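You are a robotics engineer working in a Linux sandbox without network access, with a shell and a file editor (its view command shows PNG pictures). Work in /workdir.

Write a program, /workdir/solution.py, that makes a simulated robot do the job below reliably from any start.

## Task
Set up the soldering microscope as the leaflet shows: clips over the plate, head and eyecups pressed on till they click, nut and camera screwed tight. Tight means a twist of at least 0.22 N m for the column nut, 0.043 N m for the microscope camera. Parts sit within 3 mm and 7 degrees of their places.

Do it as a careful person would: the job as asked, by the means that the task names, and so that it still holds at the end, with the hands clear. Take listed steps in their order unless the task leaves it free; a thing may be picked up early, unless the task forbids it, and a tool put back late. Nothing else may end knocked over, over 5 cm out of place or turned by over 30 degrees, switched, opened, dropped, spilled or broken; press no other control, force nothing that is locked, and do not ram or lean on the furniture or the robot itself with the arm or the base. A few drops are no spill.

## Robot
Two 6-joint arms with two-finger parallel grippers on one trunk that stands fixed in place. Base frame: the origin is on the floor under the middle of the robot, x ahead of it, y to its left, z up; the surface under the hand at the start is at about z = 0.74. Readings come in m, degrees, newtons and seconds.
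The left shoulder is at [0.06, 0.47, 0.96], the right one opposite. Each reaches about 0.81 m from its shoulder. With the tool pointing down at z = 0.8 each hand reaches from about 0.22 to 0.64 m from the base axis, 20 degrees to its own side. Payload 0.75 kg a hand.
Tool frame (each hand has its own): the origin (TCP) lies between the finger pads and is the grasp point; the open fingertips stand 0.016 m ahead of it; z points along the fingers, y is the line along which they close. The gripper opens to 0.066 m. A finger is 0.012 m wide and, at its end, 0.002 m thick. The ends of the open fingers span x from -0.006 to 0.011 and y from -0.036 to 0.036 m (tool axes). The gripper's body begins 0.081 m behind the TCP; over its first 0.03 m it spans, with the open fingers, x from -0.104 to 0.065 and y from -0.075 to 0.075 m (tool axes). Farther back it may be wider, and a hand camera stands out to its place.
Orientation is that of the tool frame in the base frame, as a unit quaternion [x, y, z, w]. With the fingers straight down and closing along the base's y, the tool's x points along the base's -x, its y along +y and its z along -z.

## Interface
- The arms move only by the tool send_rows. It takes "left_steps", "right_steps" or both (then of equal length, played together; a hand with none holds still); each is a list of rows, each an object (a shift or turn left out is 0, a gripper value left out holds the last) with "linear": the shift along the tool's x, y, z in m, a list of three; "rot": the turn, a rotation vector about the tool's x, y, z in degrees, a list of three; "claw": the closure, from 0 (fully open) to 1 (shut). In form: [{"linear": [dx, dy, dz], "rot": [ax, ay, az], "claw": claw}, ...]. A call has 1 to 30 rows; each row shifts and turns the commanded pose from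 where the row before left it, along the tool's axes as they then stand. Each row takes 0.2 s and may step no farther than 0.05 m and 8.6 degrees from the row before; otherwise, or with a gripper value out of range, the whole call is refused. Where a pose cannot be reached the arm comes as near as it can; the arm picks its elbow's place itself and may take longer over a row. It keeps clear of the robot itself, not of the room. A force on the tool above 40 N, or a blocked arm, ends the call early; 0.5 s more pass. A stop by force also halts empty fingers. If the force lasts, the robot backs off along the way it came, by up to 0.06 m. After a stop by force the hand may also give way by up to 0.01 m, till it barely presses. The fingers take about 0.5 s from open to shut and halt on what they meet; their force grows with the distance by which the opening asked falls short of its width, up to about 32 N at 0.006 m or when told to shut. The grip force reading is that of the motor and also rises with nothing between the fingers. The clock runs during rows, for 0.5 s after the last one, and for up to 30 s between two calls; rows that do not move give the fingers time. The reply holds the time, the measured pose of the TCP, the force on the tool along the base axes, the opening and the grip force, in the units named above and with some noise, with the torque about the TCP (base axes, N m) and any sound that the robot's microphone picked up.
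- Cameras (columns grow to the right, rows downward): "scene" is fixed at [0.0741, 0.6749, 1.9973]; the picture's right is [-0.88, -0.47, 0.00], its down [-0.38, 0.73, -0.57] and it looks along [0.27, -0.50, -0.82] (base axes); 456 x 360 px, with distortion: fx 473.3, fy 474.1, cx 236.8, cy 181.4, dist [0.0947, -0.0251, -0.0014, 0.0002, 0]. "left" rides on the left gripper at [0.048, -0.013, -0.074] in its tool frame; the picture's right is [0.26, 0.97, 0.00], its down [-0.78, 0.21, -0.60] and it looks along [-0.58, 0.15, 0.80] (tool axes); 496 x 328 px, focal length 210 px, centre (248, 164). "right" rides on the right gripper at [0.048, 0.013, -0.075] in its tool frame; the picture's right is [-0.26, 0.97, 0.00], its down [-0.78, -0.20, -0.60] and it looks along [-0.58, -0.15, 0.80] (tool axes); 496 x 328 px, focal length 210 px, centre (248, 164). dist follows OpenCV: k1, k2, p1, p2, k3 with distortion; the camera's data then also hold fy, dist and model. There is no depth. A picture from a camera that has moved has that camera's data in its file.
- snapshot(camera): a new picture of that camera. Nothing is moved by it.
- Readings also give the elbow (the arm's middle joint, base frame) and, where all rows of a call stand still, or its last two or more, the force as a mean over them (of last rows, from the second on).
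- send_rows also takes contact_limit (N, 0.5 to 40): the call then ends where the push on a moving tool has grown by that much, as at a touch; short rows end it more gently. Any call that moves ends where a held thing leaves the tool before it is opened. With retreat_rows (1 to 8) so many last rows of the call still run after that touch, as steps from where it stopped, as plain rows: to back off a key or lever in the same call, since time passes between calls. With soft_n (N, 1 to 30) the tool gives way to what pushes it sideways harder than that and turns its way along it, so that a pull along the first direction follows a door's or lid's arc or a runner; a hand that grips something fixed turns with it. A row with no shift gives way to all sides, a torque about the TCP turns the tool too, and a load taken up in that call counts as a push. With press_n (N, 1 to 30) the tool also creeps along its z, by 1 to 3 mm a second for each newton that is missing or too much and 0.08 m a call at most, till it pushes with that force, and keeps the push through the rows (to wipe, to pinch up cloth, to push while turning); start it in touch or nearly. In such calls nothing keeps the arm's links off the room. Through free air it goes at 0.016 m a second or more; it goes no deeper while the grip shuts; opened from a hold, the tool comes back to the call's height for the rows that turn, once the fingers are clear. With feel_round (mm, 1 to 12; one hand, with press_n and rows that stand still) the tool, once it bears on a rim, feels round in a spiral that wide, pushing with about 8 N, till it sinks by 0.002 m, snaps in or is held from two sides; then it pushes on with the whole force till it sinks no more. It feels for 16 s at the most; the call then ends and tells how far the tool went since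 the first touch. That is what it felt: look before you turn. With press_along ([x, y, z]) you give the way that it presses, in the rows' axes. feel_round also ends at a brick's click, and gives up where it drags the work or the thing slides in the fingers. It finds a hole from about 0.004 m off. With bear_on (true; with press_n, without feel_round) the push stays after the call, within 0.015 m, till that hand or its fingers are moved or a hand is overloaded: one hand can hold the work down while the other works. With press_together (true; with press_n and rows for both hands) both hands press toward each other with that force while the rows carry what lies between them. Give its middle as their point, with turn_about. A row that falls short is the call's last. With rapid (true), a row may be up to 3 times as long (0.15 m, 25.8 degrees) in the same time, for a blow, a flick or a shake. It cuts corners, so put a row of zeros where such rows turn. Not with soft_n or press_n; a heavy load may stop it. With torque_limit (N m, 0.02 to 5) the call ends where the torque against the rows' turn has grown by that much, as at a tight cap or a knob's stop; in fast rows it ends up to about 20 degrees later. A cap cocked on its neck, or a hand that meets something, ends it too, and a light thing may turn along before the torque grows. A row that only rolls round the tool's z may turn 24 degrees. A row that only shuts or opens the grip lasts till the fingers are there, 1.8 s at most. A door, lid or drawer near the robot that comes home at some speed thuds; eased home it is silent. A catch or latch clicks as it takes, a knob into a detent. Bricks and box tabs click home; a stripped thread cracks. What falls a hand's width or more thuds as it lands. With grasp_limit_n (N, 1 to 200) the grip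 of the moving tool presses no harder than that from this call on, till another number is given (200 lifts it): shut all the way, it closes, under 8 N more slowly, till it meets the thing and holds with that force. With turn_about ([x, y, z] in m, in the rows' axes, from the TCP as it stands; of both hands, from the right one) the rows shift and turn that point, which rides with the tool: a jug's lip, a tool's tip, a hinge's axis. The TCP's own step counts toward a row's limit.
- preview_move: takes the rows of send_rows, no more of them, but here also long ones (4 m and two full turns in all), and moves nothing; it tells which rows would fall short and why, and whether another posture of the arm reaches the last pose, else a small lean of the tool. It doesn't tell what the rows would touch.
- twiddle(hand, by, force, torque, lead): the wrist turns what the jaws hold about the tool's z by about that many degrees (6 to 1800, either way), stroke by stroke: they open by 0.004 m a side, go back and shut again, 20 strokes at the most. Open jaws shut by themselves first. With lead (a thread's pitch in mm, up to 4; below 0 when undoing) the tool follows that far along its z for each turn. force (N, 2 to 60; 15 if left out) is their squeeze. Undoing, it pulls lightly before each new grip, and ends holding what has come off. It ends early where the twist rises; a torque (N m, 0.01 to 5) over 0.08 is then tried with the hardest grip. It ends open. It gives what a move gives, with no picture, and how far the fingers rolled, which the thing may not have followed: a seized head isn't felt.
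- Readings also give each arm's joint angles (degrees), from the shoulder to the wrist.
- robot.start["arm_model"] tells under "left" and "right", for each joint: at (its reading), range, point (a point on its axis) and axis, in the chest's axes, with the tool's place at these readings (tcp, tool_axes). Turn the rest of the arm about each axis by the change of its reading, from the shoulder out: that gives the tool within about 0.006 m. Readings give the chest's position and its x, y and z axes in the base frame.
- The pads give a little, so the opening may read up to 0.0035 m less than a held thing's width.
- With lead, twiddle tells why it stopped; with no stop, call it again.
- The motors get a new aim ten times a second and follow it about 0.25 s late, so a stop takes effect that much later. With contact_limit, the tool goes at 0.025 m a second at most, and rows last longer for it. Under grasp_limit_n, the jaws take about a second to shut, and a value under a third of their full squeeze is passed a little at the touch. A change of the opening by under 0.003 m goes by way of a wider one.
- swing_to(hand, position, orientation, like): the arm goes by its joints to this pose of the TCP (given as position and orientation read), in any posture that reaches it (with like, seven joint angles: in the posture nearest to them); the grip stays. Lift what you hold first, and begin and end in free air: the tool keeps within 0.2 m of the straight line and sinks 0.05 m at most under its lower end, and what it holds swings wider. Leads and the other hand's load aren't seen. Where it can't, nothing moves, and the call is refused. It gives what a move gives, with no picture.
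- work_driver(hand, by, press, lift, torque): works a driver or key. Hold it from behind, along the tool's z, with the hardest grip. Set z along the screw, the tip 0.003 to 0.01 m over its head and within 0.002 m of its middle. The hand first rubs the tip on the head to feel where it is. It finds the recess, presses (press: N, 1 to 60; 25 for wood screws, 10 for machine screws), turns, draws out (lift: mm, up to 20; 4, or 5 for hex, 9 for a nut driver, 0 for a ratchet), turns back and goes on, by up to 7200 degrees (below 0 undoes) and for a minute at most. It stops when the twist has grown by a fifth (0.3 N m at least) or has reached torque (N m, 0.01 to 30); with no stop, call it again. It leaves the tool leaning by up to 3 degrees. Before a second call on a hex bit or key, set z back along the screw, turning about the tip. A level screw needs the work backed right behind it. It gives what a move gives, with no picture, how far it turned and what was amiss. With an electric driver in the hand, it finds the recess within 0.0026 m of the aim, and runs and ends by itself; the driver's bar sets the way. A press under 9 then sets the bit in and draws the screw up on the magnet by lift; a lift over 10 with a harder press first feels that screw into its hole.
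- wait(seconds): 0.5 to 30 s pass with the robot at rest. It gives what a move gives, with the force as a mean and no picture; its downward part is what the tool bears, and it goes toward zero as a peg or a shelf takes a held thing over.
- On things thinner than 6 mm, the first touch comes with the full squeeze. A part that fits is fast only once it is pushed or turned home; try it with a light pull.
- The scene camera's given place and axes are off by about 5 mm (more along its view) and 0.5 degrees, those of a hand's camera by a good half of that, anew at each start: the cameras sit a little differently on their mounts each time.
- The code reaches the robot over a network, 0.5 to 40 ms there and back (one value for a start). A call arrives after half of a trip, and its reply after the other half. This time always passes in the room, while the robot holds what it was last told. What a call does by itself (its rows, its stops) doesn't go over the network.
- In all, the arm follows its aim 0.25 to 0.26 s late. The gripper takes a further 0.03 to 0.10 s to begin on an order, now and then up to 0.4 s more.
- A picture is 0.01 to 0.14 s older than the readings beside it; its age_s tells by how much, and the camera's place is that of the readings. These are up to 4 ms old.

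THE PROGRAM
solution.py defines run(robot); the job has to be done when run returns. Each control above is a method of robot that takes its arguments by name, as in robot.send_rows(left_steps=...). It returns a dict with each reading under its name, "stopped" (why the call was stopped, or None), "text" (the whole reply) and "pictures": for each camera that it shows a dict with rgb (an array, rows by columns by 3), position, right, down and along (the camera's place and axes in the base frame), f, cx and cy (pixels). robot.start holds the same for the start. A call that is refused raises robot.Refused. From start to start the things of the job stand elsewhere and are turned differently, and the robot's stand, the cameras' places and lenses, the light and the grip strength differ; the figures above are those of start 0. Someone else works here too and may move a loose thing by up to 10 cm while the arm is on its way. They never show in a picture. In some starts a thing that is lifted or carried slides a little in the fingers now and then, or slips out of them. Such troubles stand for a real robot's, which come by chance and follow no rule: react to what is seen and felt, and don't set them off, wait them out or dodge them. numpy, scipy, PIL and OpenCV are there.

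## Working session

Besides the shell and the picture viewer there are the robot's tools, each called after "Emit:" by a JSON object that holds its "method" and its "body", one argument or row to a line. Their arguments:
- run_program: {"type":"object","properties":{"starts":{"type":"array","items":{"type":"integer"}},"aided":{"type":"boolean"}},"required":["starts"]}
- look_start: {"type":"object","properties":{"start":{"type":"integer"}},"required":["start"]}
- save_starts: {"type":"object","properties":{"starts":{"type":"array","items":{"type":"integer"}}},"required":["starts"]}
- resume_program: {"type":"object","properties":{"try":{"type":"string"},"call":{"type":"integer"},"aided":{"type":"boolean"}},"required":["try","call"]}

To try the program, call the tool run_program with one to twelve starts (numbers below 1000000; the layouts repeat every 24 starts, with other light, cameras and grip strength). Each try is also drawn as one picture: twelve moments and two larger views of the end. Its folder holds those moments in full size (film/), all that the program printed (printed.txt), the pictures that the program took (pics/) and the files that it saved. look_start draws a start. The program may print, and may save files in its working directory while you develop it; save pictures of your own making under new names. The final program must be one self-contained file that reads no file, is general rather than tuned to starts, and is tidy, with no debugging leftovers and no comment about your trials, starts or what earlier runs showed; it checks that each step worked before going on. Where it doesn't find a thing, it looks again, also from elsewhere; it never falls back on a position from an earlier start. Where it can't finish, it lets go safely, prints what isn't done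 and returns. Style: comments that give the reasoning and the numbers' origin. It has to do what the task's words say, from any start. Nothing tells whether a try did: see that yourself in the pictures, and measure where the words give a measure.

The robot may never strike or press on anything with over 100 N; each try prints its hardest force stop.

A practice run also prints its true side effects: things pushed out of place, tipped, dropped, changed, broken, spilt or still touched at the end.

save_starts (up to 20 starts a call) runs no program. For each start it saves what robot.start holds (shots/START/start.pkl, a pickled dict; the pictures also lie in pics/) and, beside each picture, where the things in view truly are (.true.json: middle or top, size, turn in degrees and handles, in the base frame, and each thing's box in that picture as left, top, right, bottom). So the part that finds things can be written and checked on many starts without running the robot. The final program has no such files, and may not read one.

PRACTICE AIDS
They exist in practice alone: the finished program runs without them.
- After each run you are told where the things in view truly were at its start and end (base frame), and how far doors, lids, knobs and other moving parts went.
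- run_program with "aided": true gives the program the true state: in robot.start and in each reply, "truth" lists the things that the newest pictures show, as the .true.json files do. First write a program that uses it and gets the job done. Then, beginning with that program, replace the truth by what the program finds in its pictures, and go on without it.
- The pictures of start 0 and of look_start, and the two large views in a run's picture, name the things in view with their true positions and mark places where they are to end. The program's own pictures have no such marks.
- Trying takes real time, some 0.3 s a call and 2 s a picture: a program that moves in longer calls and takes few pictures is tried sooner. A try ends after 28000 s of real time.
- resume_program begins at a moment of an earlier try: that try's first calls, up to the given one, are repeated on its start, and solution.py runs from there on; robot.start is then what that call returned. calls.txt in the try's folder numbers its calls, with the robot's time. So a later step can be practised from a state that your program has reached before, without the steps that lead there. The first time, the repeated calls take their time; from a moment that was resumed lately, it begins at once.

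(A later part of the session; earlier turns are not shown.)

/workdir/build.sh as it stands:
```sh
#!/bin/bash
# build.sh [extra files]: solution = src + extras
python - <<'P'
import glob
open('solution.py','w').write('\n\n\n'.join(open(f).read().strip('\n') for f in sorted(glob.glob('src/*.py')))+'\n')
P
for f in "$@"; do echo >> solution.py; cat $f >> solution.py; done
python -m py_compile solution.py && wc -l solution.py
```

Emit:
{"method": "run_program", "body": {
  "starts": [106,107,108,109,110,111,112,113,115,116,118,119],
  "aided": true
}}

```text
start 106: the program ran to its end; ended at 1641 s after 1118 calls; force stops 0; side effects: none; picture: runs/065_start106/film.png
truly, at the start (base frame, m): stage plate middle [0.265, -0.037, 0.753], turned -173.0 degrees; stage clip middle [0.29, 0.065, 0.753], turned -2.0 degrees; stage clip middle [0.485, -0.072, 0.753], turned 154.0 degrees; long spacer middle [0.378, 0.258, 0.777], turned 98.0 degrees; focus arm middle [0.444, 0.036, 0.773], turned -90.0 degrees; red collar middle [0.275, 0.221, 0.746], turned 173.0 degrees; ring light middle [0.387, -0.057, 0.762], turned 144.0 degrees; zoom body middle [0.326, -0.428, 0.793], turned -62.0 degrees; eyepiece middle [0.274, -0.546, 0.773], turned 25.0 degrees; eyepiece middle [0.551, -0.197, 0.765], turned 157.0 degrees; camera adapter middle [0.561, -0.495, 0.768], turned -162.0 degrees; column nut middle [0.488, 0.149, 0.756], turned -176.0 degrees; microscope head middle [0.382, -0.591, 0.782], turned 94.0 degrees; eyecup middle [0.604, -0.353, 0.748], turned -12.0 degrees; eyecup middle [0.487, -0.572, 0.756], turned 151.0 degrees; microscope camera middle [0.484, -0.473, 0.769], turned 153.0 degrees
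truly, at the end (base frame, m): stage plate middle [0.353, -0.198, 0.773], turned 164.0 degrees; stage clip middle [0.369, -0.232, 0.776], turned -154.0 degrees; stage clip middle [0.369, -0.164, 0.776], turned -27.0 degrees; long spacer middle [0.457, -0.198, 0.819], turned 0.0 degrees; focus arm middle [0.399, -0.198, 0.882], turned -91.0 degrees; red collar middle [0.457, -0.198, 0.913], turned 89.0 degrees; ring light middle [0.352, -0.197, 0.865], turned 134.0 degrees; zoom body middle [0.358, -0.197, 0.891], turned -92.0 degrees; eyepiece middle [0.319, -0.164, 0.996], turned 123.0 degrees; eyepiece middle [0.316, -0.226, 0.996], turned -124.0 degrees; camera adapter middle [0.363, -0.197, 0.994], turned -74.0 degrees; column nut middle [0.457, -0.198, 0.927], turned -2.0 degrees; microscope head middle [0.343, -0.196, 0.964], turned -93.0 degrees; eyecup middle [0.303, -0.225, 1.019], turned 88.0 degrees; eyecup middle [0.306, -0.163, 1.019], turned -138.0 degrees; microscope camera middle [0.363, -0.197, 1.038], turned -90.0 degrees
[87] survey 16
[262] Trying again: the left arm was stopped: stopped in row 8 (left hand): the held thing left the tool; the commanded pose is now the measured one.
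[691] Trying again: the zoom body slipped out of the fingers.
[726] Trying again: the right arm was stopped: stopped in row 9 (right hand): the held thing left the tool; the commanded pose is now the measured one.
[1118] END [] real 1679s cpu 173s

start 107: the program ran to its end; ended at 1368 s after 970 calls; force stops 0; side effects: none; picture: runs/065_start107/film.png
truly, at the start (base frame, m): stage plate middle [0.547, 0.198, 0.753], turned 116.0 degrees; stage clip middle [0.293, 0.035, 0.747], turned -47.0 degrees; stage clip middle [0.361, 0.211, 0.753], turned -13.0 degrees; long spacer middle [0.537, 0.417, 0.785], turned 59.0 degrees; focus arm middle [0.494, 0.286, 0.773], turned -90.0 degrees; red collar middle [0.31, 0.282, 0.754], turned 119.0 degrees; ring light middle [0.452, 0.376, 0.762], turned -90.0 degrees; zoom body middle [0.667, -0.051, 0.785], turned 15.0 degrees; eyepiece middle [0.401, -0.221, 0.773], turned -100.0 degrees; eyepiece middle [0.58, -0.319, 0.773], turned -79.0 degrees; camera adapter middle [0.424, -0.085, 0.776], turned -116.0 degrees; column nut middle [0.389, 0.478, 0.748], turned 165.0 degrees; microscope head middle [0.616, -0.173, 0.776], turned -141.0 degrees; eyecup middle [0.476, -0.087, 0.756], turned 5.0 degrees; eyecup middle [0.62, 0.066, 0.748], turned 162.0 degrees; microscope camera middle [0.348, -0.328, 0.769], turned 34.0 degrees
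truly, at the end (base frame, m): stage plate middle [0.404, 0.05, 0.773], turned 117.0 degrees; stage clip middle [0.42, 0.017, 0.776], turned -154.0 degrees; stage clip middle [0.42, 0.084, 0.776], turned -27.0 degrees; long spacer middle [0.508, 0.05, 0.819], turned -1.0 degrees; focus arm middle [0.45, 0.051, 0.882], turned -91.0 degrees; red collar middle [0.508, 0.05, 0.913], turned -91.0 degrees; ring light middle [0.403, 0.052, 0.865], turned -121.0 degrees; zoom body middle [0.409, 0.052, 0.891], turned -93.0 degrees; eyepiece middle [0.369, 0.084, 0.996], turned -80.0 degrees; eyepiece middle [0.368, 0.022, 0.996], turned -10.0 degrees; camera adapter middle [0.413, 0.052, 0.994], turned 47.0 degrees; column nut middle [0.508, 0.05, 0.927], turned 159.0 degrees; microscope head middle [0.394, 0.053, 0.964], turned -91.0 degrees; eyecup middle [0.355, 0.023, 1.019], turned 112.0 degrees; eyecup middle [0.356, 0.084, 1.019], turned 81.0 degrees; microscope camera middle [0.413, 0.052, 1.038], turned 91.0 degrees
[88] survey 16
[970] END [] real 1489s cpu 129s

start 108: the program ran to its end; ended at 1368 s after 961 calls; force stops 0; side effects: none; picture: runs/065_start108/film.png
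truly, at the start (base frame, m): stage plate middle [0.27, 0.193, 0.753], turned -42.0 degrees; stage clip middle [0.348, 0.326, 0.753], turned 89.0 degrees; stage clip middle [0.267, 0.351, 0.753], turned 164.0 degrees; long spacer middle [0.602, -0.092, 0.757], turned 178.0 degrees; focus arm middle [0.444, 0.236, 0.773], turned -90.0 degrees; red collar middle [0.28, 0.442, 0.746], turned -108.0 degrees; ring light middle [0.382, 0.437, 0.754], turned -159.0 degrees; zoom body middle [0.426, -0.16, 0.793], turned 16.0 degrees; eyepiece middle [0.323, -0.164, 0.773], turned -16.0 degrees; eyepiece middle [0.577, -0.25, 0.765], turned -47.0 degrees; camera adapter middle [0.386, -0.443, 0.768], turned 85.0 degrees; column nut middle [0.499, 0.366, 0.756], turned 166.0 degrees; microscope head middle [0.445, -0.287, 0.784], turned 100.0 degrees; eyecup middle [0.251, -0.134, 0.756], turned -2.0 degrees; eyecup middle [0.546, -0.003, 0.753], turned -162.0 degrees; microscope camera middle [0.284, -0.332, 0.769], turned 80.0 degrees
truly, at the end (base frame, m): stage plate middle [0.352, 0.001, 0.773], turned -41.0 degrees; stage clip middle [0.37, -0.032, 0.776], turned -154.0 degrees; stage clip middle [0.37, 0.035, 0.776], turned -27.0 degrees; long spacer middle [0.458, 0.001, 0.819], turned 179.0 degrees; focus arm middle [0.4, 0.002, 0.882], turned -91.0 degrees; red collar middle [0.458, 0.001, 0.913], turned -1.0 degrees; ring light middle [0.352, 0.003, 0.865], turned -170.0 degrees; zoom body middle [0.358, 0.003, 0.891], turned -93.0 degrees; eyepiece middle [0.32, 0.037, 0.996], turned 32.0 degrees; eyepiece middle [0.316, -0.025, 0.996], turned 64.0 degrees; camera adapter middle [0.363, 0.002, 0.994], turned -165.0 degrees; column nut middle [0.458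, 0.001, 0.927], turned 92.0 degrees; microscope head middle [0.343, 0.004, 0.964], turned -94.0 degrees; eyecup middle [0.303, -0.024, 1.019], turned -82.0 degrees; eyecup middle [0.307, 0.038, 1.019], turned -109.0 degrees; microscope camera middle [0.363, 0.002, 1.038], turned 91.0 degrees
[86] survey 16
[97] Trying again: the fingers missed the stage plate.
[104] Trying again: the stage plate is not where it was.
[961] END [] real 1430s cpu 136s

start 109: the program ran to its end; ended at 1478 s after 985 calls; force stops 0; side effects: none; picture: runs/065_start109/film.png
truly, at the start (base frame, m): stage plate middle [0.25, 0.339, 0.753], turned -118.0 degrees; stage clip middle [0.432, 0.319, 0.753], turned 126.0 degrees; long spacer middle [0.523, 0.205, 0.777], turned 147.0 degrees; focus arm middle [0.394, 0.386, 0.773], turned -90.0 degrees; red collar middle [0.433, 0.606, 0.746], turned 34.0 degrees; ring light middle [0.458, 0.466, 0.762], turned -91.0 degrees; zoom body middle [0.558, 0.017, 0.785], turned 50.0 degrees; eyepiece middle [0.308, -0.076, 0.773], turned 77.0 degrees; eyepiece middle [0.221, 0.027, 0.773], turned -105.0 degrees; camera adapter middle [0.29, 0.012, 0.776], turned -144.0 degrees; column nut middle [0.358, 0.588, 0.748], turned -3.0 degrees; microscope head middle [0.409, -0.131, 0.784], turned -86.0 degrees; eyecup middle [0.37, -0.214, 0.756], turned 168.0 degrees; eyecup middle [0.289, -0.199, 0.756], turned 165.0 degrees; microscope camera middle [0.568, -0.082, 0.761], turned -59.0 degrees; microscope stand middle [0.342, 0.151, 0.84], turned -90.0 degrees
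truly, at the end (base frame, m): stage plate middle [0.304, 0.15, 0.773], turned -146.0 degrees; stage clip middle [0.32, 0.116, 0.776], turned -153.0 degrees; stage clip middle [0.32, 0.184, 0.776], turned -27.0 degrees; long spacer middle [0.409, 0.15, 0.819], turned 90.0 degrees; focus arm middle [0.35, 0.15, 0.882], turned -91.0 degrees; red collar middle [0.409, 0.149, 0.913], turned -1.0 degrees; ring light middle [0.303, 0.151, 0.865], turned -128.0 degrees; zoom body middle [0.309, 0.151, 0.891], turned -92.0 degrees; eyepiece middle [0.27, 0.184, 0.996], turned -8.0 degrees; eyepiece middle [0.268, 0.122, 0.996], turned 161.0 degrees; camera adapter middle [0.313, 0.151, 0.994], turned 3.0 degrees; column nut middle [0.408, 0.15, 0.927], turned 166.0 degrees; microscope head middle [0.294, 0.152, 0.964], turned -92.0 degrees; eyecup middle [0.255, 0.122, 1.019], turned -72.0 degrees; eyecup middle [0.257, 0.184, 1.019], turned 104.0 degrees; microscope camera middle [0.313, 0.151, 1.038], turned 91.0 degrees
[90] survey 16
[336] Trying again: the red collar is not where it was.
[985] END [] real 1587s cpu 164s

start 110: the program ran to its end; ended at 1507 s after 1048 calls; force stops 0; side effects: none; picture: runs/065_start110/film.png
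truly, at the start (base frame, m): stage plate middle [0.266, 0.379, 0.753], turned -33.0 degrees; stage clip middle [0.253, 0.204, 0.757], turned 6.0 degrees; stage clip middle [0.293, 0.311, 0.753], turned -107.0 degrees; long spacer middle [0.376, 0.145, 0.785], turned -61.0 degrees; focus arm middle [0.444, 0.236, 0.773], turned -90.0 degrees; red collar middle [0.577, 0.031, 0.746], turned -112.0 degrees; ring light middle [0.388, 0.379, 0.762], turned 11.0 degrees; zoom body middle [0.599, -0.137, 0.785], turned 163.0 degrees; eyepiece middle [0.453, -0.14, 0.773], turned -145.0 degrees; eyepiece middle [0.474, -0.26, 0.773], turned -89.0 degrees; camera adapter middle [0.331, -0.211, 0.776], turned 167.0 degrees; column nut middle [0.513, 0.138, 0.756], turned 154.0 degrees; microscope head middle [0.455, -0.367, 0.784], turned -58.0 degrees; eyecup middle [0.383, -0.202, 0.756], turned 72.0 degrees; eyecup middle [0.67, -0.224, 0.748], turned 129.0 degrees; microscope camera middle [0.343, -0.378, 0.769], turned 80.0 degrees
truly, at the end (base frame, m): stage plate middle [0.353, 0.0, 0.773], turned -159.0 degrees; stage clip middle [0.37, -0.033, 0.776], turned -153.0 degrees; long spacer middle [0.458, 0.0, 0.819], turned 180.0 degrees; focus arm middle [0.4, 0.0, 0.882], turned -91.0 degrees; red collar middle [0.458, 0.0, 0.913], turned -1.0 degrees; ring light middle [0.353, 0.002, 0.865], turned -31.0 degrees; zoom body middle [0.359, 0.002, 0.891], turned -93.0 degrees; eyepiece middle [0.319, -0.03, 0.996], turned -110.0 degrees; eyepiece middle [0.318, 0.033, 0.996], turned -33.0 degrees; camera adapter middle [0.363, 0.002, 0.994], turned -6.0 degrees; column nut middle [0.458, 0.0, 0.927], turned 52.0 degrees; microscope head middle [0.344, 0.002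, 0.964], turned -89.0 degrees; eyecup middle [0.305, 0.032, 1.019], turned 20.0 degrees; eyecup middle [0.306, -0.03, 1.019], turned -80.0 degrees; microscope camera middle [0.363, 0.002, 1.038], turned -88.0 degrees
[99] survey 16
[258] Trying again: the stage clip lies otherwise than it seemed to.
[264] Trying again: the stage clip is not where it was.
[469] Trying again: the fingers do not get round the column nut.
[1048] END [] real 1627s cpu 175s

start 111: the program ran to its end; ended at 1756 s after 1157 calls; force stops 0; side effects: none; picture: runs/065_start111/film.png
truly, at the start (base frame, m): stage plate middle [0.321, 0.501, 0.75], turned -20.0 degrees; stage clip middle [0.488, 0.255, 0.753], turned 125.0 degrees; stage clip middle [0.231, 0.424, 0.745], turned 94.0 degrees; long spacer middle [0.325, 0.29, 0.785], turned -123.0 degrees; focus arm middle [0.444, 0.336, 0.773], turned -90.0 degrees; red collar middle [0.429, 0.254, 0.754], turned -42.0 degrees; ring light middle [0.402, 0.426, 0.762], turned -90.0 degrees; zoom body middle [0.615, -0.059, 0.766], turned -71.0 degrees; eyepiece middle [0.314, -0.065, 0.773], turned 12.0 degrees; eyepiece middle [0.318, -0.39, 0.755], turned 155.0 degrees; camera adapter middle [0.486, -0.183, 0.776], turned 146.0 degrees; column nut middle [0.492, 0.436, 0.756], turned -90.0 degrees; microscope head middle [0.607, -0.126, 0.776], turned -154.0 degrees; eyecup middle [0.243, 0.067, 0.755], turned 97.0 degrees; eyecup middle [0.566, 0.137, 0.748], turned -55.0 degrees; microscope stand middle [0.392, 0.101, 0.84], turned -90.0 degrees
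truly, at the end (base frame, m): stage plate middle [0.353, 0.1, 0.773], turned -114.0 degrees; stage clip middle [0.371, 0.134, 0.776], turned -26.0 degrees; stage clip middle [0.37, 0.066, 0.776], turned -153.0 degrees; long spacer middle [0.459, 0.099, 0.819], turned -91.0 degrees; focus arm middle [0.401, 0.1, 0.882], turned -91.0 degrees; red collar middle [0.459, 0.1, 0.913], turned -1.0 degrees; ring light middle [0.354, 0.102, 0.865], turned -123.0 degrees; zoom body middle [0.36, 0.102, 0.891], turned -94.0 degrees; eyepiece middle [0.32, 0.134, 0.996], turned -76.0 degrees; eyepiece middle [0.319, 0.073, 0.996], turned -105.0 degrees; camera adapter middle [0.364, 0.102, 0.994], turned -174.0 degrees; column nut middle [0.458, 0.1, 0.927], turned 54.0 degrees; microscope head middle [0.345, 0.103, 0.964], turned -92.0 degrees; eyecup middle [0.307, 0.135, 1.019], turned 127.0 degrees; eyecup middle [0.306, 0.073, 1.019], turned -158.0 degrees; microscope camera middle [0.364, 0.102, 1.038], turned -89.0 degrees
[92] survey 16
[167] Trying again: as it is held now, the stage clip leaves no room for the hand.
[169] Trying again: as it is held, the stage clip cannot be put there.
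[254] Trying again: as it is held now, the stage clip leaves no room for the hand.
[256] Trying again: as it is held, the stage clip cannot be put there.
[726] Trying again: the zoom body lies otherwise than it seemed to.
[729] Trying again: the zoom body lies otherwise than it seemed to.
[1157] END [] real 1785s cpu 187s

start 112: the program ran to its end; ended at 1542 s after 1025 calls; force stops 0; side effects: none; picture: runs/065_start112/film.png
truly, at the start (base frame, m): stage plate middle [0.265, 0.019, 0.753], turned 118.0 degrees; stage clip middle [0.512, 0.238, 0.745], turned -104.0 degrees; stage clip middle [0.278, 0.118, 0.753], turned 126.0 degrees; long spacer middle [0.599, -0.175, 0.757], turned 81.0 degrees; focus arm middle [0.444, 0.036, 0.773], turned -90.0 degrees; red collar middle [0.543, -0.232, 0.752], turned 175.0 degrees; ring light middle [0.44, 0.243, 0.754], turned 179.0 degrees; zoom body middle [0.449, -0.056, 0.793], turned 44.0 degrees; eyepiece middle [0.41, -0.321, 0.773], turned -73.0 degrees; eyepiece middle [0.354, -0.463, 0.773], turned 74.0 degrees; camera adapter middle [0.267, -0.554, 0.776], turned 48.0 degrees; column nut middle [0.438, 0.111, 0.756], turned -150.0 degrees; microscope head middle [0.422, -0.573, 0.784], turned 4.0 degrees; eyecup middle [0.596, -0.401, 0.748], turned 137.0 degrees; eyecup middle [0.409, -0.45, 0.756], turned -2.0 degrees; microscope camera middle [0.577, -0.56, 0.761], turned 22.0 degrees
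truly, at the end (base frame, m): stage plate middle [0.353, -0.198, 0.773], turned 88.0 degrees; stage clip middle [0.37, -0.232, 0.776], turned -155.0 degrees; stage clip middle [0.369, -0.164, 0.776], turned -29.0 degrees; long spacer middle [0.458, -0.198, 0.819], turned 0.0 degrees; focus arm middle [0.4, -0.199, 0.882], turned -89.0 degrees; red collar middle [0.458, -0.199, 0.913], turned -179.0 degrees; ring light middle [0.352, -0.2, 0.865], turned 72.0 degrees; zoom body middle [0.358, -0.199, 0.891], turned -91.0 degrees; eyepiece middle [0.32, -0.167, 0.996], turned 36.0 degrees; eyepiece middle [0.316, -0.229, 0.996], turned 125.0 degrees; camera adapter middle [0.362, -0.2, 0.994], turned 157.0 degrees; column nut middle [0.458, -0.199, 0.927], turned 93.0 degrees; microscope head middle [0.343, -0.199, 0.964], turned -93.0 degrees; eyecup middle [0.303, -0.228, 1.019], turned 174.0 degrees; eyecup middle [0.307, -0.166, 1.019], turned 54.0 degrees; microscope camera middle [0.362, -0.2, 1.038], turned 92.0 degrees
[102] survey 16
[363] Trying again: the column nut is not where it was.
[1025] END [] real 1714s cpu 181s

start 113: the program ran to its end; ended at 1436 s after 984 calls; force stops 0; side effects: none; picture: runs/065_start113/film.png
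truly, at the start (base frame, m): stage plate middle [0.267, 0.151, 0.753], turned -168.0 degrees; stage clip middle [0.351, 0.302, 0.753], turned -89.0 degrees; stage clip middle [0.363, 0.116, 0.753], turned -32.0 degrees; long spacer middle [0.303, 0.445, 0.757], turned 38.0 degrees; focus arm middle [0.444, 0.236, 0.773], turned -90.0 degrees; red collar middle [0.427, -0.133, 0.754], turned 39.0 degrees; ring light middle [0.472, 0.348, 0.762], turned 160.0 degrees; zoom body middle [0.628, -0.149, 0.764], turned -90.0 degrees; eyepiece middle [0.311, -0.293, 0.773], turned -51.0 degrees; eyepiece middle [0.458, -0.195, 0.773], turned -132.0 degrees; camera adapter middle [0.262, -0.198, 0.776], turned -7.0 degrees; column nut middle [0.381, 0.459, 0.748], turned -31.0 degrees; microscope head middle [0.493, -0.341, 0.784], turned 149.0 degrees; eyecup middle [0.546, 0.023, 0.753], turned -147.0 degrees; eyecup middle [0.364, -0.354, 0.756], turned 73.0 degrees; microscope camera middle [0.358, -0.162, 0.769], turned -17.0 degrees
truly, at the end (base frame, m): stage plate middle [0.354, 0.0, 0.773], turned -63.0 degrees; stage clip middle [0.371, 0.034, 0.776], turned -25.0 degrees; focus arm middle [0.401, 0.001, 0.882], turned -91.0 degrees; red collar middle [0.459, 0.0, 0.913], turned -1.0 degrees; eyepiece middle [0.32, 0.035, 0.996], turned 61.0 degrees; eyepiece middle [0.317, -0.027, 0.996], turned -66.0 degrees; camera adapter middle [0.363, 0.002, 0.994], turned 164.0 degrees; column nut middle [0.459, 0.0, 0.927], turned -11.0 degrees; microscope head middle [0.344, 0.003, 0.964], turned -92.0 degrees; eyecup middle [0.307, 0.036, 1.019], turned 115.0 degrees; eyecup middle [0.304, -0.026, 1.019], turned 111.0 degrees; microscope camera middle [0.363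, 0.002, 1.038], turned -89.0 degrees
[86] survey 16
[984] END [] real 1550s cpu 141s

start 115: the program ran to its end; ended at 1667 s after 1103 calls; force stops 0; side effects: none; picture: runs/065_start115/film.png
truly, at the start (base frame, m): stage plate middle [0.277, 0.035, 0.753], turned 117.0 degrees; stage clip middle [0.237, 0.113, 0.75], turned 13.0 degrees; stage clip middle [0.411, 0.081, 0.753], turned 178.0 degrees; long spacer middle [0.443, 0.031, 0.785], turned 152.0 degrees; focus arm middle [0.444, 0.136, 0.773], turned -90.0 degrees; red collar middle [0.369, 0.35, 0.746], turned 9.0 degrees; ring light middle [0.504, 0.31, 0.754], turned 143.0 degrees; zoom body middle [0.463, -0.339, 0.793], turned 143.0 degrees; eyepiece middle [0.58, -0.121, 0.765], turned -51.0 degrees; eyepiece middle [0.343, -0.471, 0.773], turned 102.0 degrees; camera adapter middle [0.437, -0.525, 0.755], turned 180.0 degrees; column nut middle [0.29, 0.205, 0.756], turned 138.0 degrees; microscope head middle [0.64, -0.306, 0.776], turned 37.0 degrees; eyecup middle [0.288, -0.469, 0.756], turned 121.0 degrees; eyecup middle [0.384, -0.248, 0.756], turned 82.0 degrees; microscope camera middle [0.571, -0.185, 0.761], turned -8.0 degrees
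truly, at the end (base frame, m): stage plate middle [0.355, -0.096, 0.773], turned 18.0 degrees; stage clip middle [0.372, -0.062, 0.776], turned -25.0 degrees; stage clip middle [0.372, -0.13, 0.776], turned -153.0 degrees; long spacer middle [0.46, -0.096, 0.819], turned 91.0 degrees; focus arm middle [0.402, -0.096, 0.882], turned -90.0 degrees; red collar middle [0.46, -0.096, 0.913], turned 90.0 degrees; ring light middle [0.355, -0.096, 0.865], turned 68.0 degrees; zoom body middle [0.361, -0.096, 0.891], turned -92.0 degrees; eyepiece middle [0.32, -0.126, 0.996], turned 62.0 degrees; eyepiece middle [0.322, -0.064, 0.996], turned -173.0 degrees; camera adapter middle [0.365, -0.096, 0.994], turned 153.0 degrees; column nut middle [0.46, -0.096, 0.927], turned -171.0 degrees; microscope head middle [0.346, -0.095, 0.964], turned -91.0 degrees; eyecup middle [0.307, -0.125, 1.019], turned 127.0 degrees; eyecup middle [0.309, -0.063, 1.019], turned 102.0 degrees; microscope camera middle [0.365, -0.096, 1.038], turned 91.0 degrees
[91] survey 16
[105] Trying again: the right arm was stopped: stopped in row 12 (right hand): the held thing left the tool; the commanded pose is now the measured one.
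[667] Trying again: the ring light is not where it was.
[902] Trying again: the camera adapter slipped out of the fingers.
[1103] END [] real 1661s cpu 176s

start 116: the program ran to its end; ended at 1520 s after 1024 calls; force stops 0; side effects: none; picture: runs/065_start116/film.png
truly, at the start (base frame, m): stage plate middle [0.291, -0.054, 0.753], turned 110.0 degrees; stage clip middle [0.527, 0.143, 0.753], turned -87.0 degrees; stage clip middle [0.353, 0.02, 0.753], turned -45.0 degrees; long spacer middle [0.509, -0.311, 0.785], turned 3.0 degrees; focus arm middle [0.46, 0.031, 0.773], turned 100.0 degrees; red collar middle [0.322, -0.322, 0.754], turned 72.0 degrees; ring light middle [0.313, 0.19, 0.76], turned 113.0 degrees; zoom body middle [0.579, -0.187, 0.785], turned -178.0 degrees; eyepiece middle [0.331, -0.692, 0.755], turned -1.0 degrees; eyepiece middle [0.323, -0.384, 0.773], turned -87.0 degrees; camera adapter middle [0.531, -0.572, 0.776], turned 35.0 degrees; column nut middle [0.456, 0.185, 0.755], turned 29.0 degrees; microscope head middle [0.686, -0.363, 0.776], turned 168.0 degrees; eyecup middle [0.499, -0.088, 0.756], turned -178.0 degrees; eyecup middle [0.343, -0.441, 0.756], turned -38.0 degrees; microscope camera middle [0.386, -0.347, 0.769], turned -150.0 degrees
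truly, at the end (base frame, m): stage plate middle [0.353, -0.199, 0.773], turned 100.0 degrees; stage clip middle [0.37, -0.165, 0.776], turned -26.0 degrees; stage clip middle [0.37, -0.233, 0.776], turned -154.0 degrees; long spacer middle [0.458, -0.199, 0.819], turned 0.0 degrees; focus arm middle [0.4, -0.198, 0.882], turned -90.0 degrees; red collar middle [0.458, -0.199, 0.913], turned -91.0 degrees; ring light middle [0.352, -0.198, 0.865], turned -31.0 degrees; zoom body middle [0.359, -0.198, 0.891], turned -92.0 degrees; eyepiece middle [0.318, -0.166, 0.996], turned 73.0 degrees; eyepiece middle [0.318, -0.228, 0.996], turned -34.0 degrees; camera adapter middle [0.363, -0.198, 0.994], turned 140.0 degrees; column nut middle [0.458, -0.199, 0.927], turned 108.0 degrees; microscope head middle [0.344, -0.197, 0.964], turned -90.0 degrees; eyecup middle [0.305, -0.166, 1.019], turned -101.0 degrees; eyecup middle [0.305, -0.228, 1.019], turned 20.0 degrees; microscope camera middle [0.363, -0.198, 1.038], turned -89.0 degrees
[86] survey 16
[95] Trying again: the stage plate slipped out of the fingers.
[635] Trying again: the fingers do not get round the zoom body.
[1024] END [] real 1605s cpu 159s

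start 118: the program ran to its end; ended at 1523 s after 1046 calls; force stops 0; side effects: none; picture: runs/065_start118/film.png
truly, at the start (base frame, m): stage plate middle [0.448, 0.19, 0.753], turned -103.0 degrees; stage clip middle [0.322, 0.386, 0.753], turned 58.0 degrees; stage clip middle [0.274, 0.188, 0.753], turned -88.0 degrees; long spacer middle [0.519, 0.064, 0.777], turned 129.0 degrees; focus arm middle [0.394, 0.286, 0.773], turned -90.0 degrees; red collar middle [0.387, 0.367, 0.754], turned 62.0 degrees; ring light middle [0.367, 0.484, 0.754], turned -118.0 degrees; zoom body middle [0.252, -0.303, 0.793], turned -3.0 degrees; eyepiece middle [0.584, -0.028, 0.765], turned -120.0 degrees; eyepiece middle [0.346, -0.273, 0.773], turned -157.0 degrees; camera adapter middle [0.237, -0.229, 0.776], turned -90.0 degrees; column nut middle [0.343, 0.2, 0.756], turned 7.0 degrees; microscope head middle [0.571, -0.178, 0.776], turned 94.0 degrees; eyecup middle [0.319, -0.067, 0.756], turned -150.0 degrees; eyecup middle [0.422, -0.317, 0.756], turned 172.0 degrees; microscope camera middle [0.287, -0.167, 0.769], turned -93.0 degrees
truly, at the end (base frame, m): stage plate middle [0.303, 0.051, 0.773], turned -133.0 degrees; stage clip middle [0.32, 0.085, 0.776], turned -27.0 degrees; stage clip middle [0.319, 0.018, 0.776], turned -153.0 degrees; long spacer middle [0.408, 0.051, 0.819], turned 90.0 degrees; focus arm middle [0.35, 0.052, 0.882], turned -91.0 degrees; red collar middle [0.408, 0.051, 0.913], turned -1.0 degrees; ring light middle [0.303, 0.053, 0.865], turned -164.0 degrees; zoom body middle [0.309, 0.053, 0.891], turned -93.0 degrees; eyepiece middle [0.266, 0.025, 0.996], turned -21.0 degrees; eyepiece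 middle [0.271, 0.087, 0.996], turned -143.0 degrees; camera adapter middle [0.313, 0.053, 0.994], turned 163.0 degrees; column nut middle [0.408, 0.051, 0.927], turned -22.0 degrees; microscope head middle [0.294, 0.054, 0.964], turned -94.0 degrees; eyecup middle [0.258, 0.088, 1.019], turned -98.0 degrees; eyecup middle [0.253, 0.026, 1.019], turned -139.0 degrees; microscope camera middle [0.313, 0.053, 1.038], turned 92.0 degrees
[86] survey 16
[638] Trying again: the fingers do not get round the microscope head.
[644] Trying again: the microscope head lies otherwise than it seemed to.
[654] Trying again: the fingers do not get round the microscope head.
[1046] END [] real 1631s cpu 165s

start 119: the program ran to its end; ended at 1524 s after 1046 calls; force stops 0; side effects: none; picture: runs/065_start119/film.png
truly, at the start (base frame, m): stage plate middle [0.302, 0.479, 0.753], turned -88.0 degrees; stage clip middle [0.407, 0.536, 0.745], turned 38.0 degrees; stage clip middle [0.249, 0.237, 0.753], turned 67.0 degrees; long spacer middle [0.573, 0.152, 0.777], turned -87.0 degrees; focus arm middle [0.444, 0.336, 0.773], turned -90.0 degrees; red collar middle [0.375, 0.217, 0.754], turned 155.0 degrees; ring light middle [0.278, 0.306, 0.762], turned 104.0 degrees; zoom body middle [0.527, -0.069, 0.793], turned -79.0 degrees; eyepiece middle [0.298, -0.025, 0.773], turned 95.0 degrees; eyepiece middle [0.457, -0.095, 0.773], turned 89.0 degrees; camera adapter middle [0.452, -0.327, 0.755], turned -1.0 degrees; column nut middle [0.502, 0.547, 0.748], turned -172.0 degrees; microscope head middle [0.603, -0.195, 0.776], turned 146.0 degrees; eyecup middle [0.27, -0.277, 0.756], turned -7.0 degrees; eyecup middle [0.249, -0.216, 0.756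], turned -79.0 degrees; microscope camera middle [0.38, -0.17, 0.769], turned 14.0 degrees
truly, at the end (base frame, m): stage plate middle [0.353, 0.1, 0.773], turned -150.0 degrees; stage clip middle [0.369, 0.067, 0.776], turned -151.0 degrees; stage clip middle [0.37, 0.135, 0.776], turned -27.0 degrees; long spacer middle [0.458, 0.1, 0.819], turned -90.0 degrees; focus arm middle [0.4, 0.101, 0.882], turned -91.0 degrees; red collar middle [0.458, 0.1, 0.913], turned -1.0 degrees; ring light middle [0.353, 0.102, 0.865], turned 138.0 degrees; zoom body middle [0.359, 0.101, 0.891], turned -91.0 degrees; eyepiece middle [0.32, 0.134, 0.996], turned 75.0 degrees; eyepiece middle [0.318, 0.072, 0.996], turned 121.0 degrees; camera adapter middle [0.364, 0.101, 0.994], turned 155.0 degrees; column nut middle [0.458, 0.1, 0.927], turned -44.0 degrees; microscope head middle [0.344, 0.102, 0.964], turned -92.0 degrees; eyecup middle [0.307, 0.134, 1.019], turned -102.0 degrees; eyecup middle [0.305, 0.072, 1.019], turned -140.0 degrees; microscope camera middle [0.364, 0.101, 1.038], turned -89.0 degrees
[91] survey 16
[124] Trying again: there is no room for the fingers beside the stage clip.
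[130] Trying again: the stage clip lies otherwise than it seemed to.
[136] Trying again: there is no room for the fingers beside the stage clip.
[326] Trying again: the fingers do not get round the long spacer.
[441] Trying again: the fingers do not get round the column nut.
[640] Trying again: the ring light sticks.
[733] Trying again: the eyepiece lies otherwise than it seemed to.
[1046] END [] real 1661s cpu 167s
```

```bash
cd /workdir && ./build.sh && wc solution.py && awk 'length>140' solution.py | wc -l && ls src runs | tail -40 && grep -n -i -E "trial|start [0-9]|run 0|debug|earlier run|truth" solution.py | head -20
```

```text
2957 solution.py
  2957  20566 156738 solution.py
0
064_start100
064_start101
064_start102
064_start103
064_start104
064_start105
064_start106
064_start107
064_start96
064_start97
064_start98
064_start99
065_start106
065_start107
065_start108
065_start109
065_start110
065_start111
065_start112
065_start113
065_start115
065_start116
065_start118
065_start119

src:
a_geom.py
b_kin.py
c_mesh.py
d_shapes.py
da_kit.py
e_vision.py
f_scene.py
g_arm.py
h_survey.py
i_find.py
j_plan.py
k_skills.py
l_screw.py
m_job.py
```

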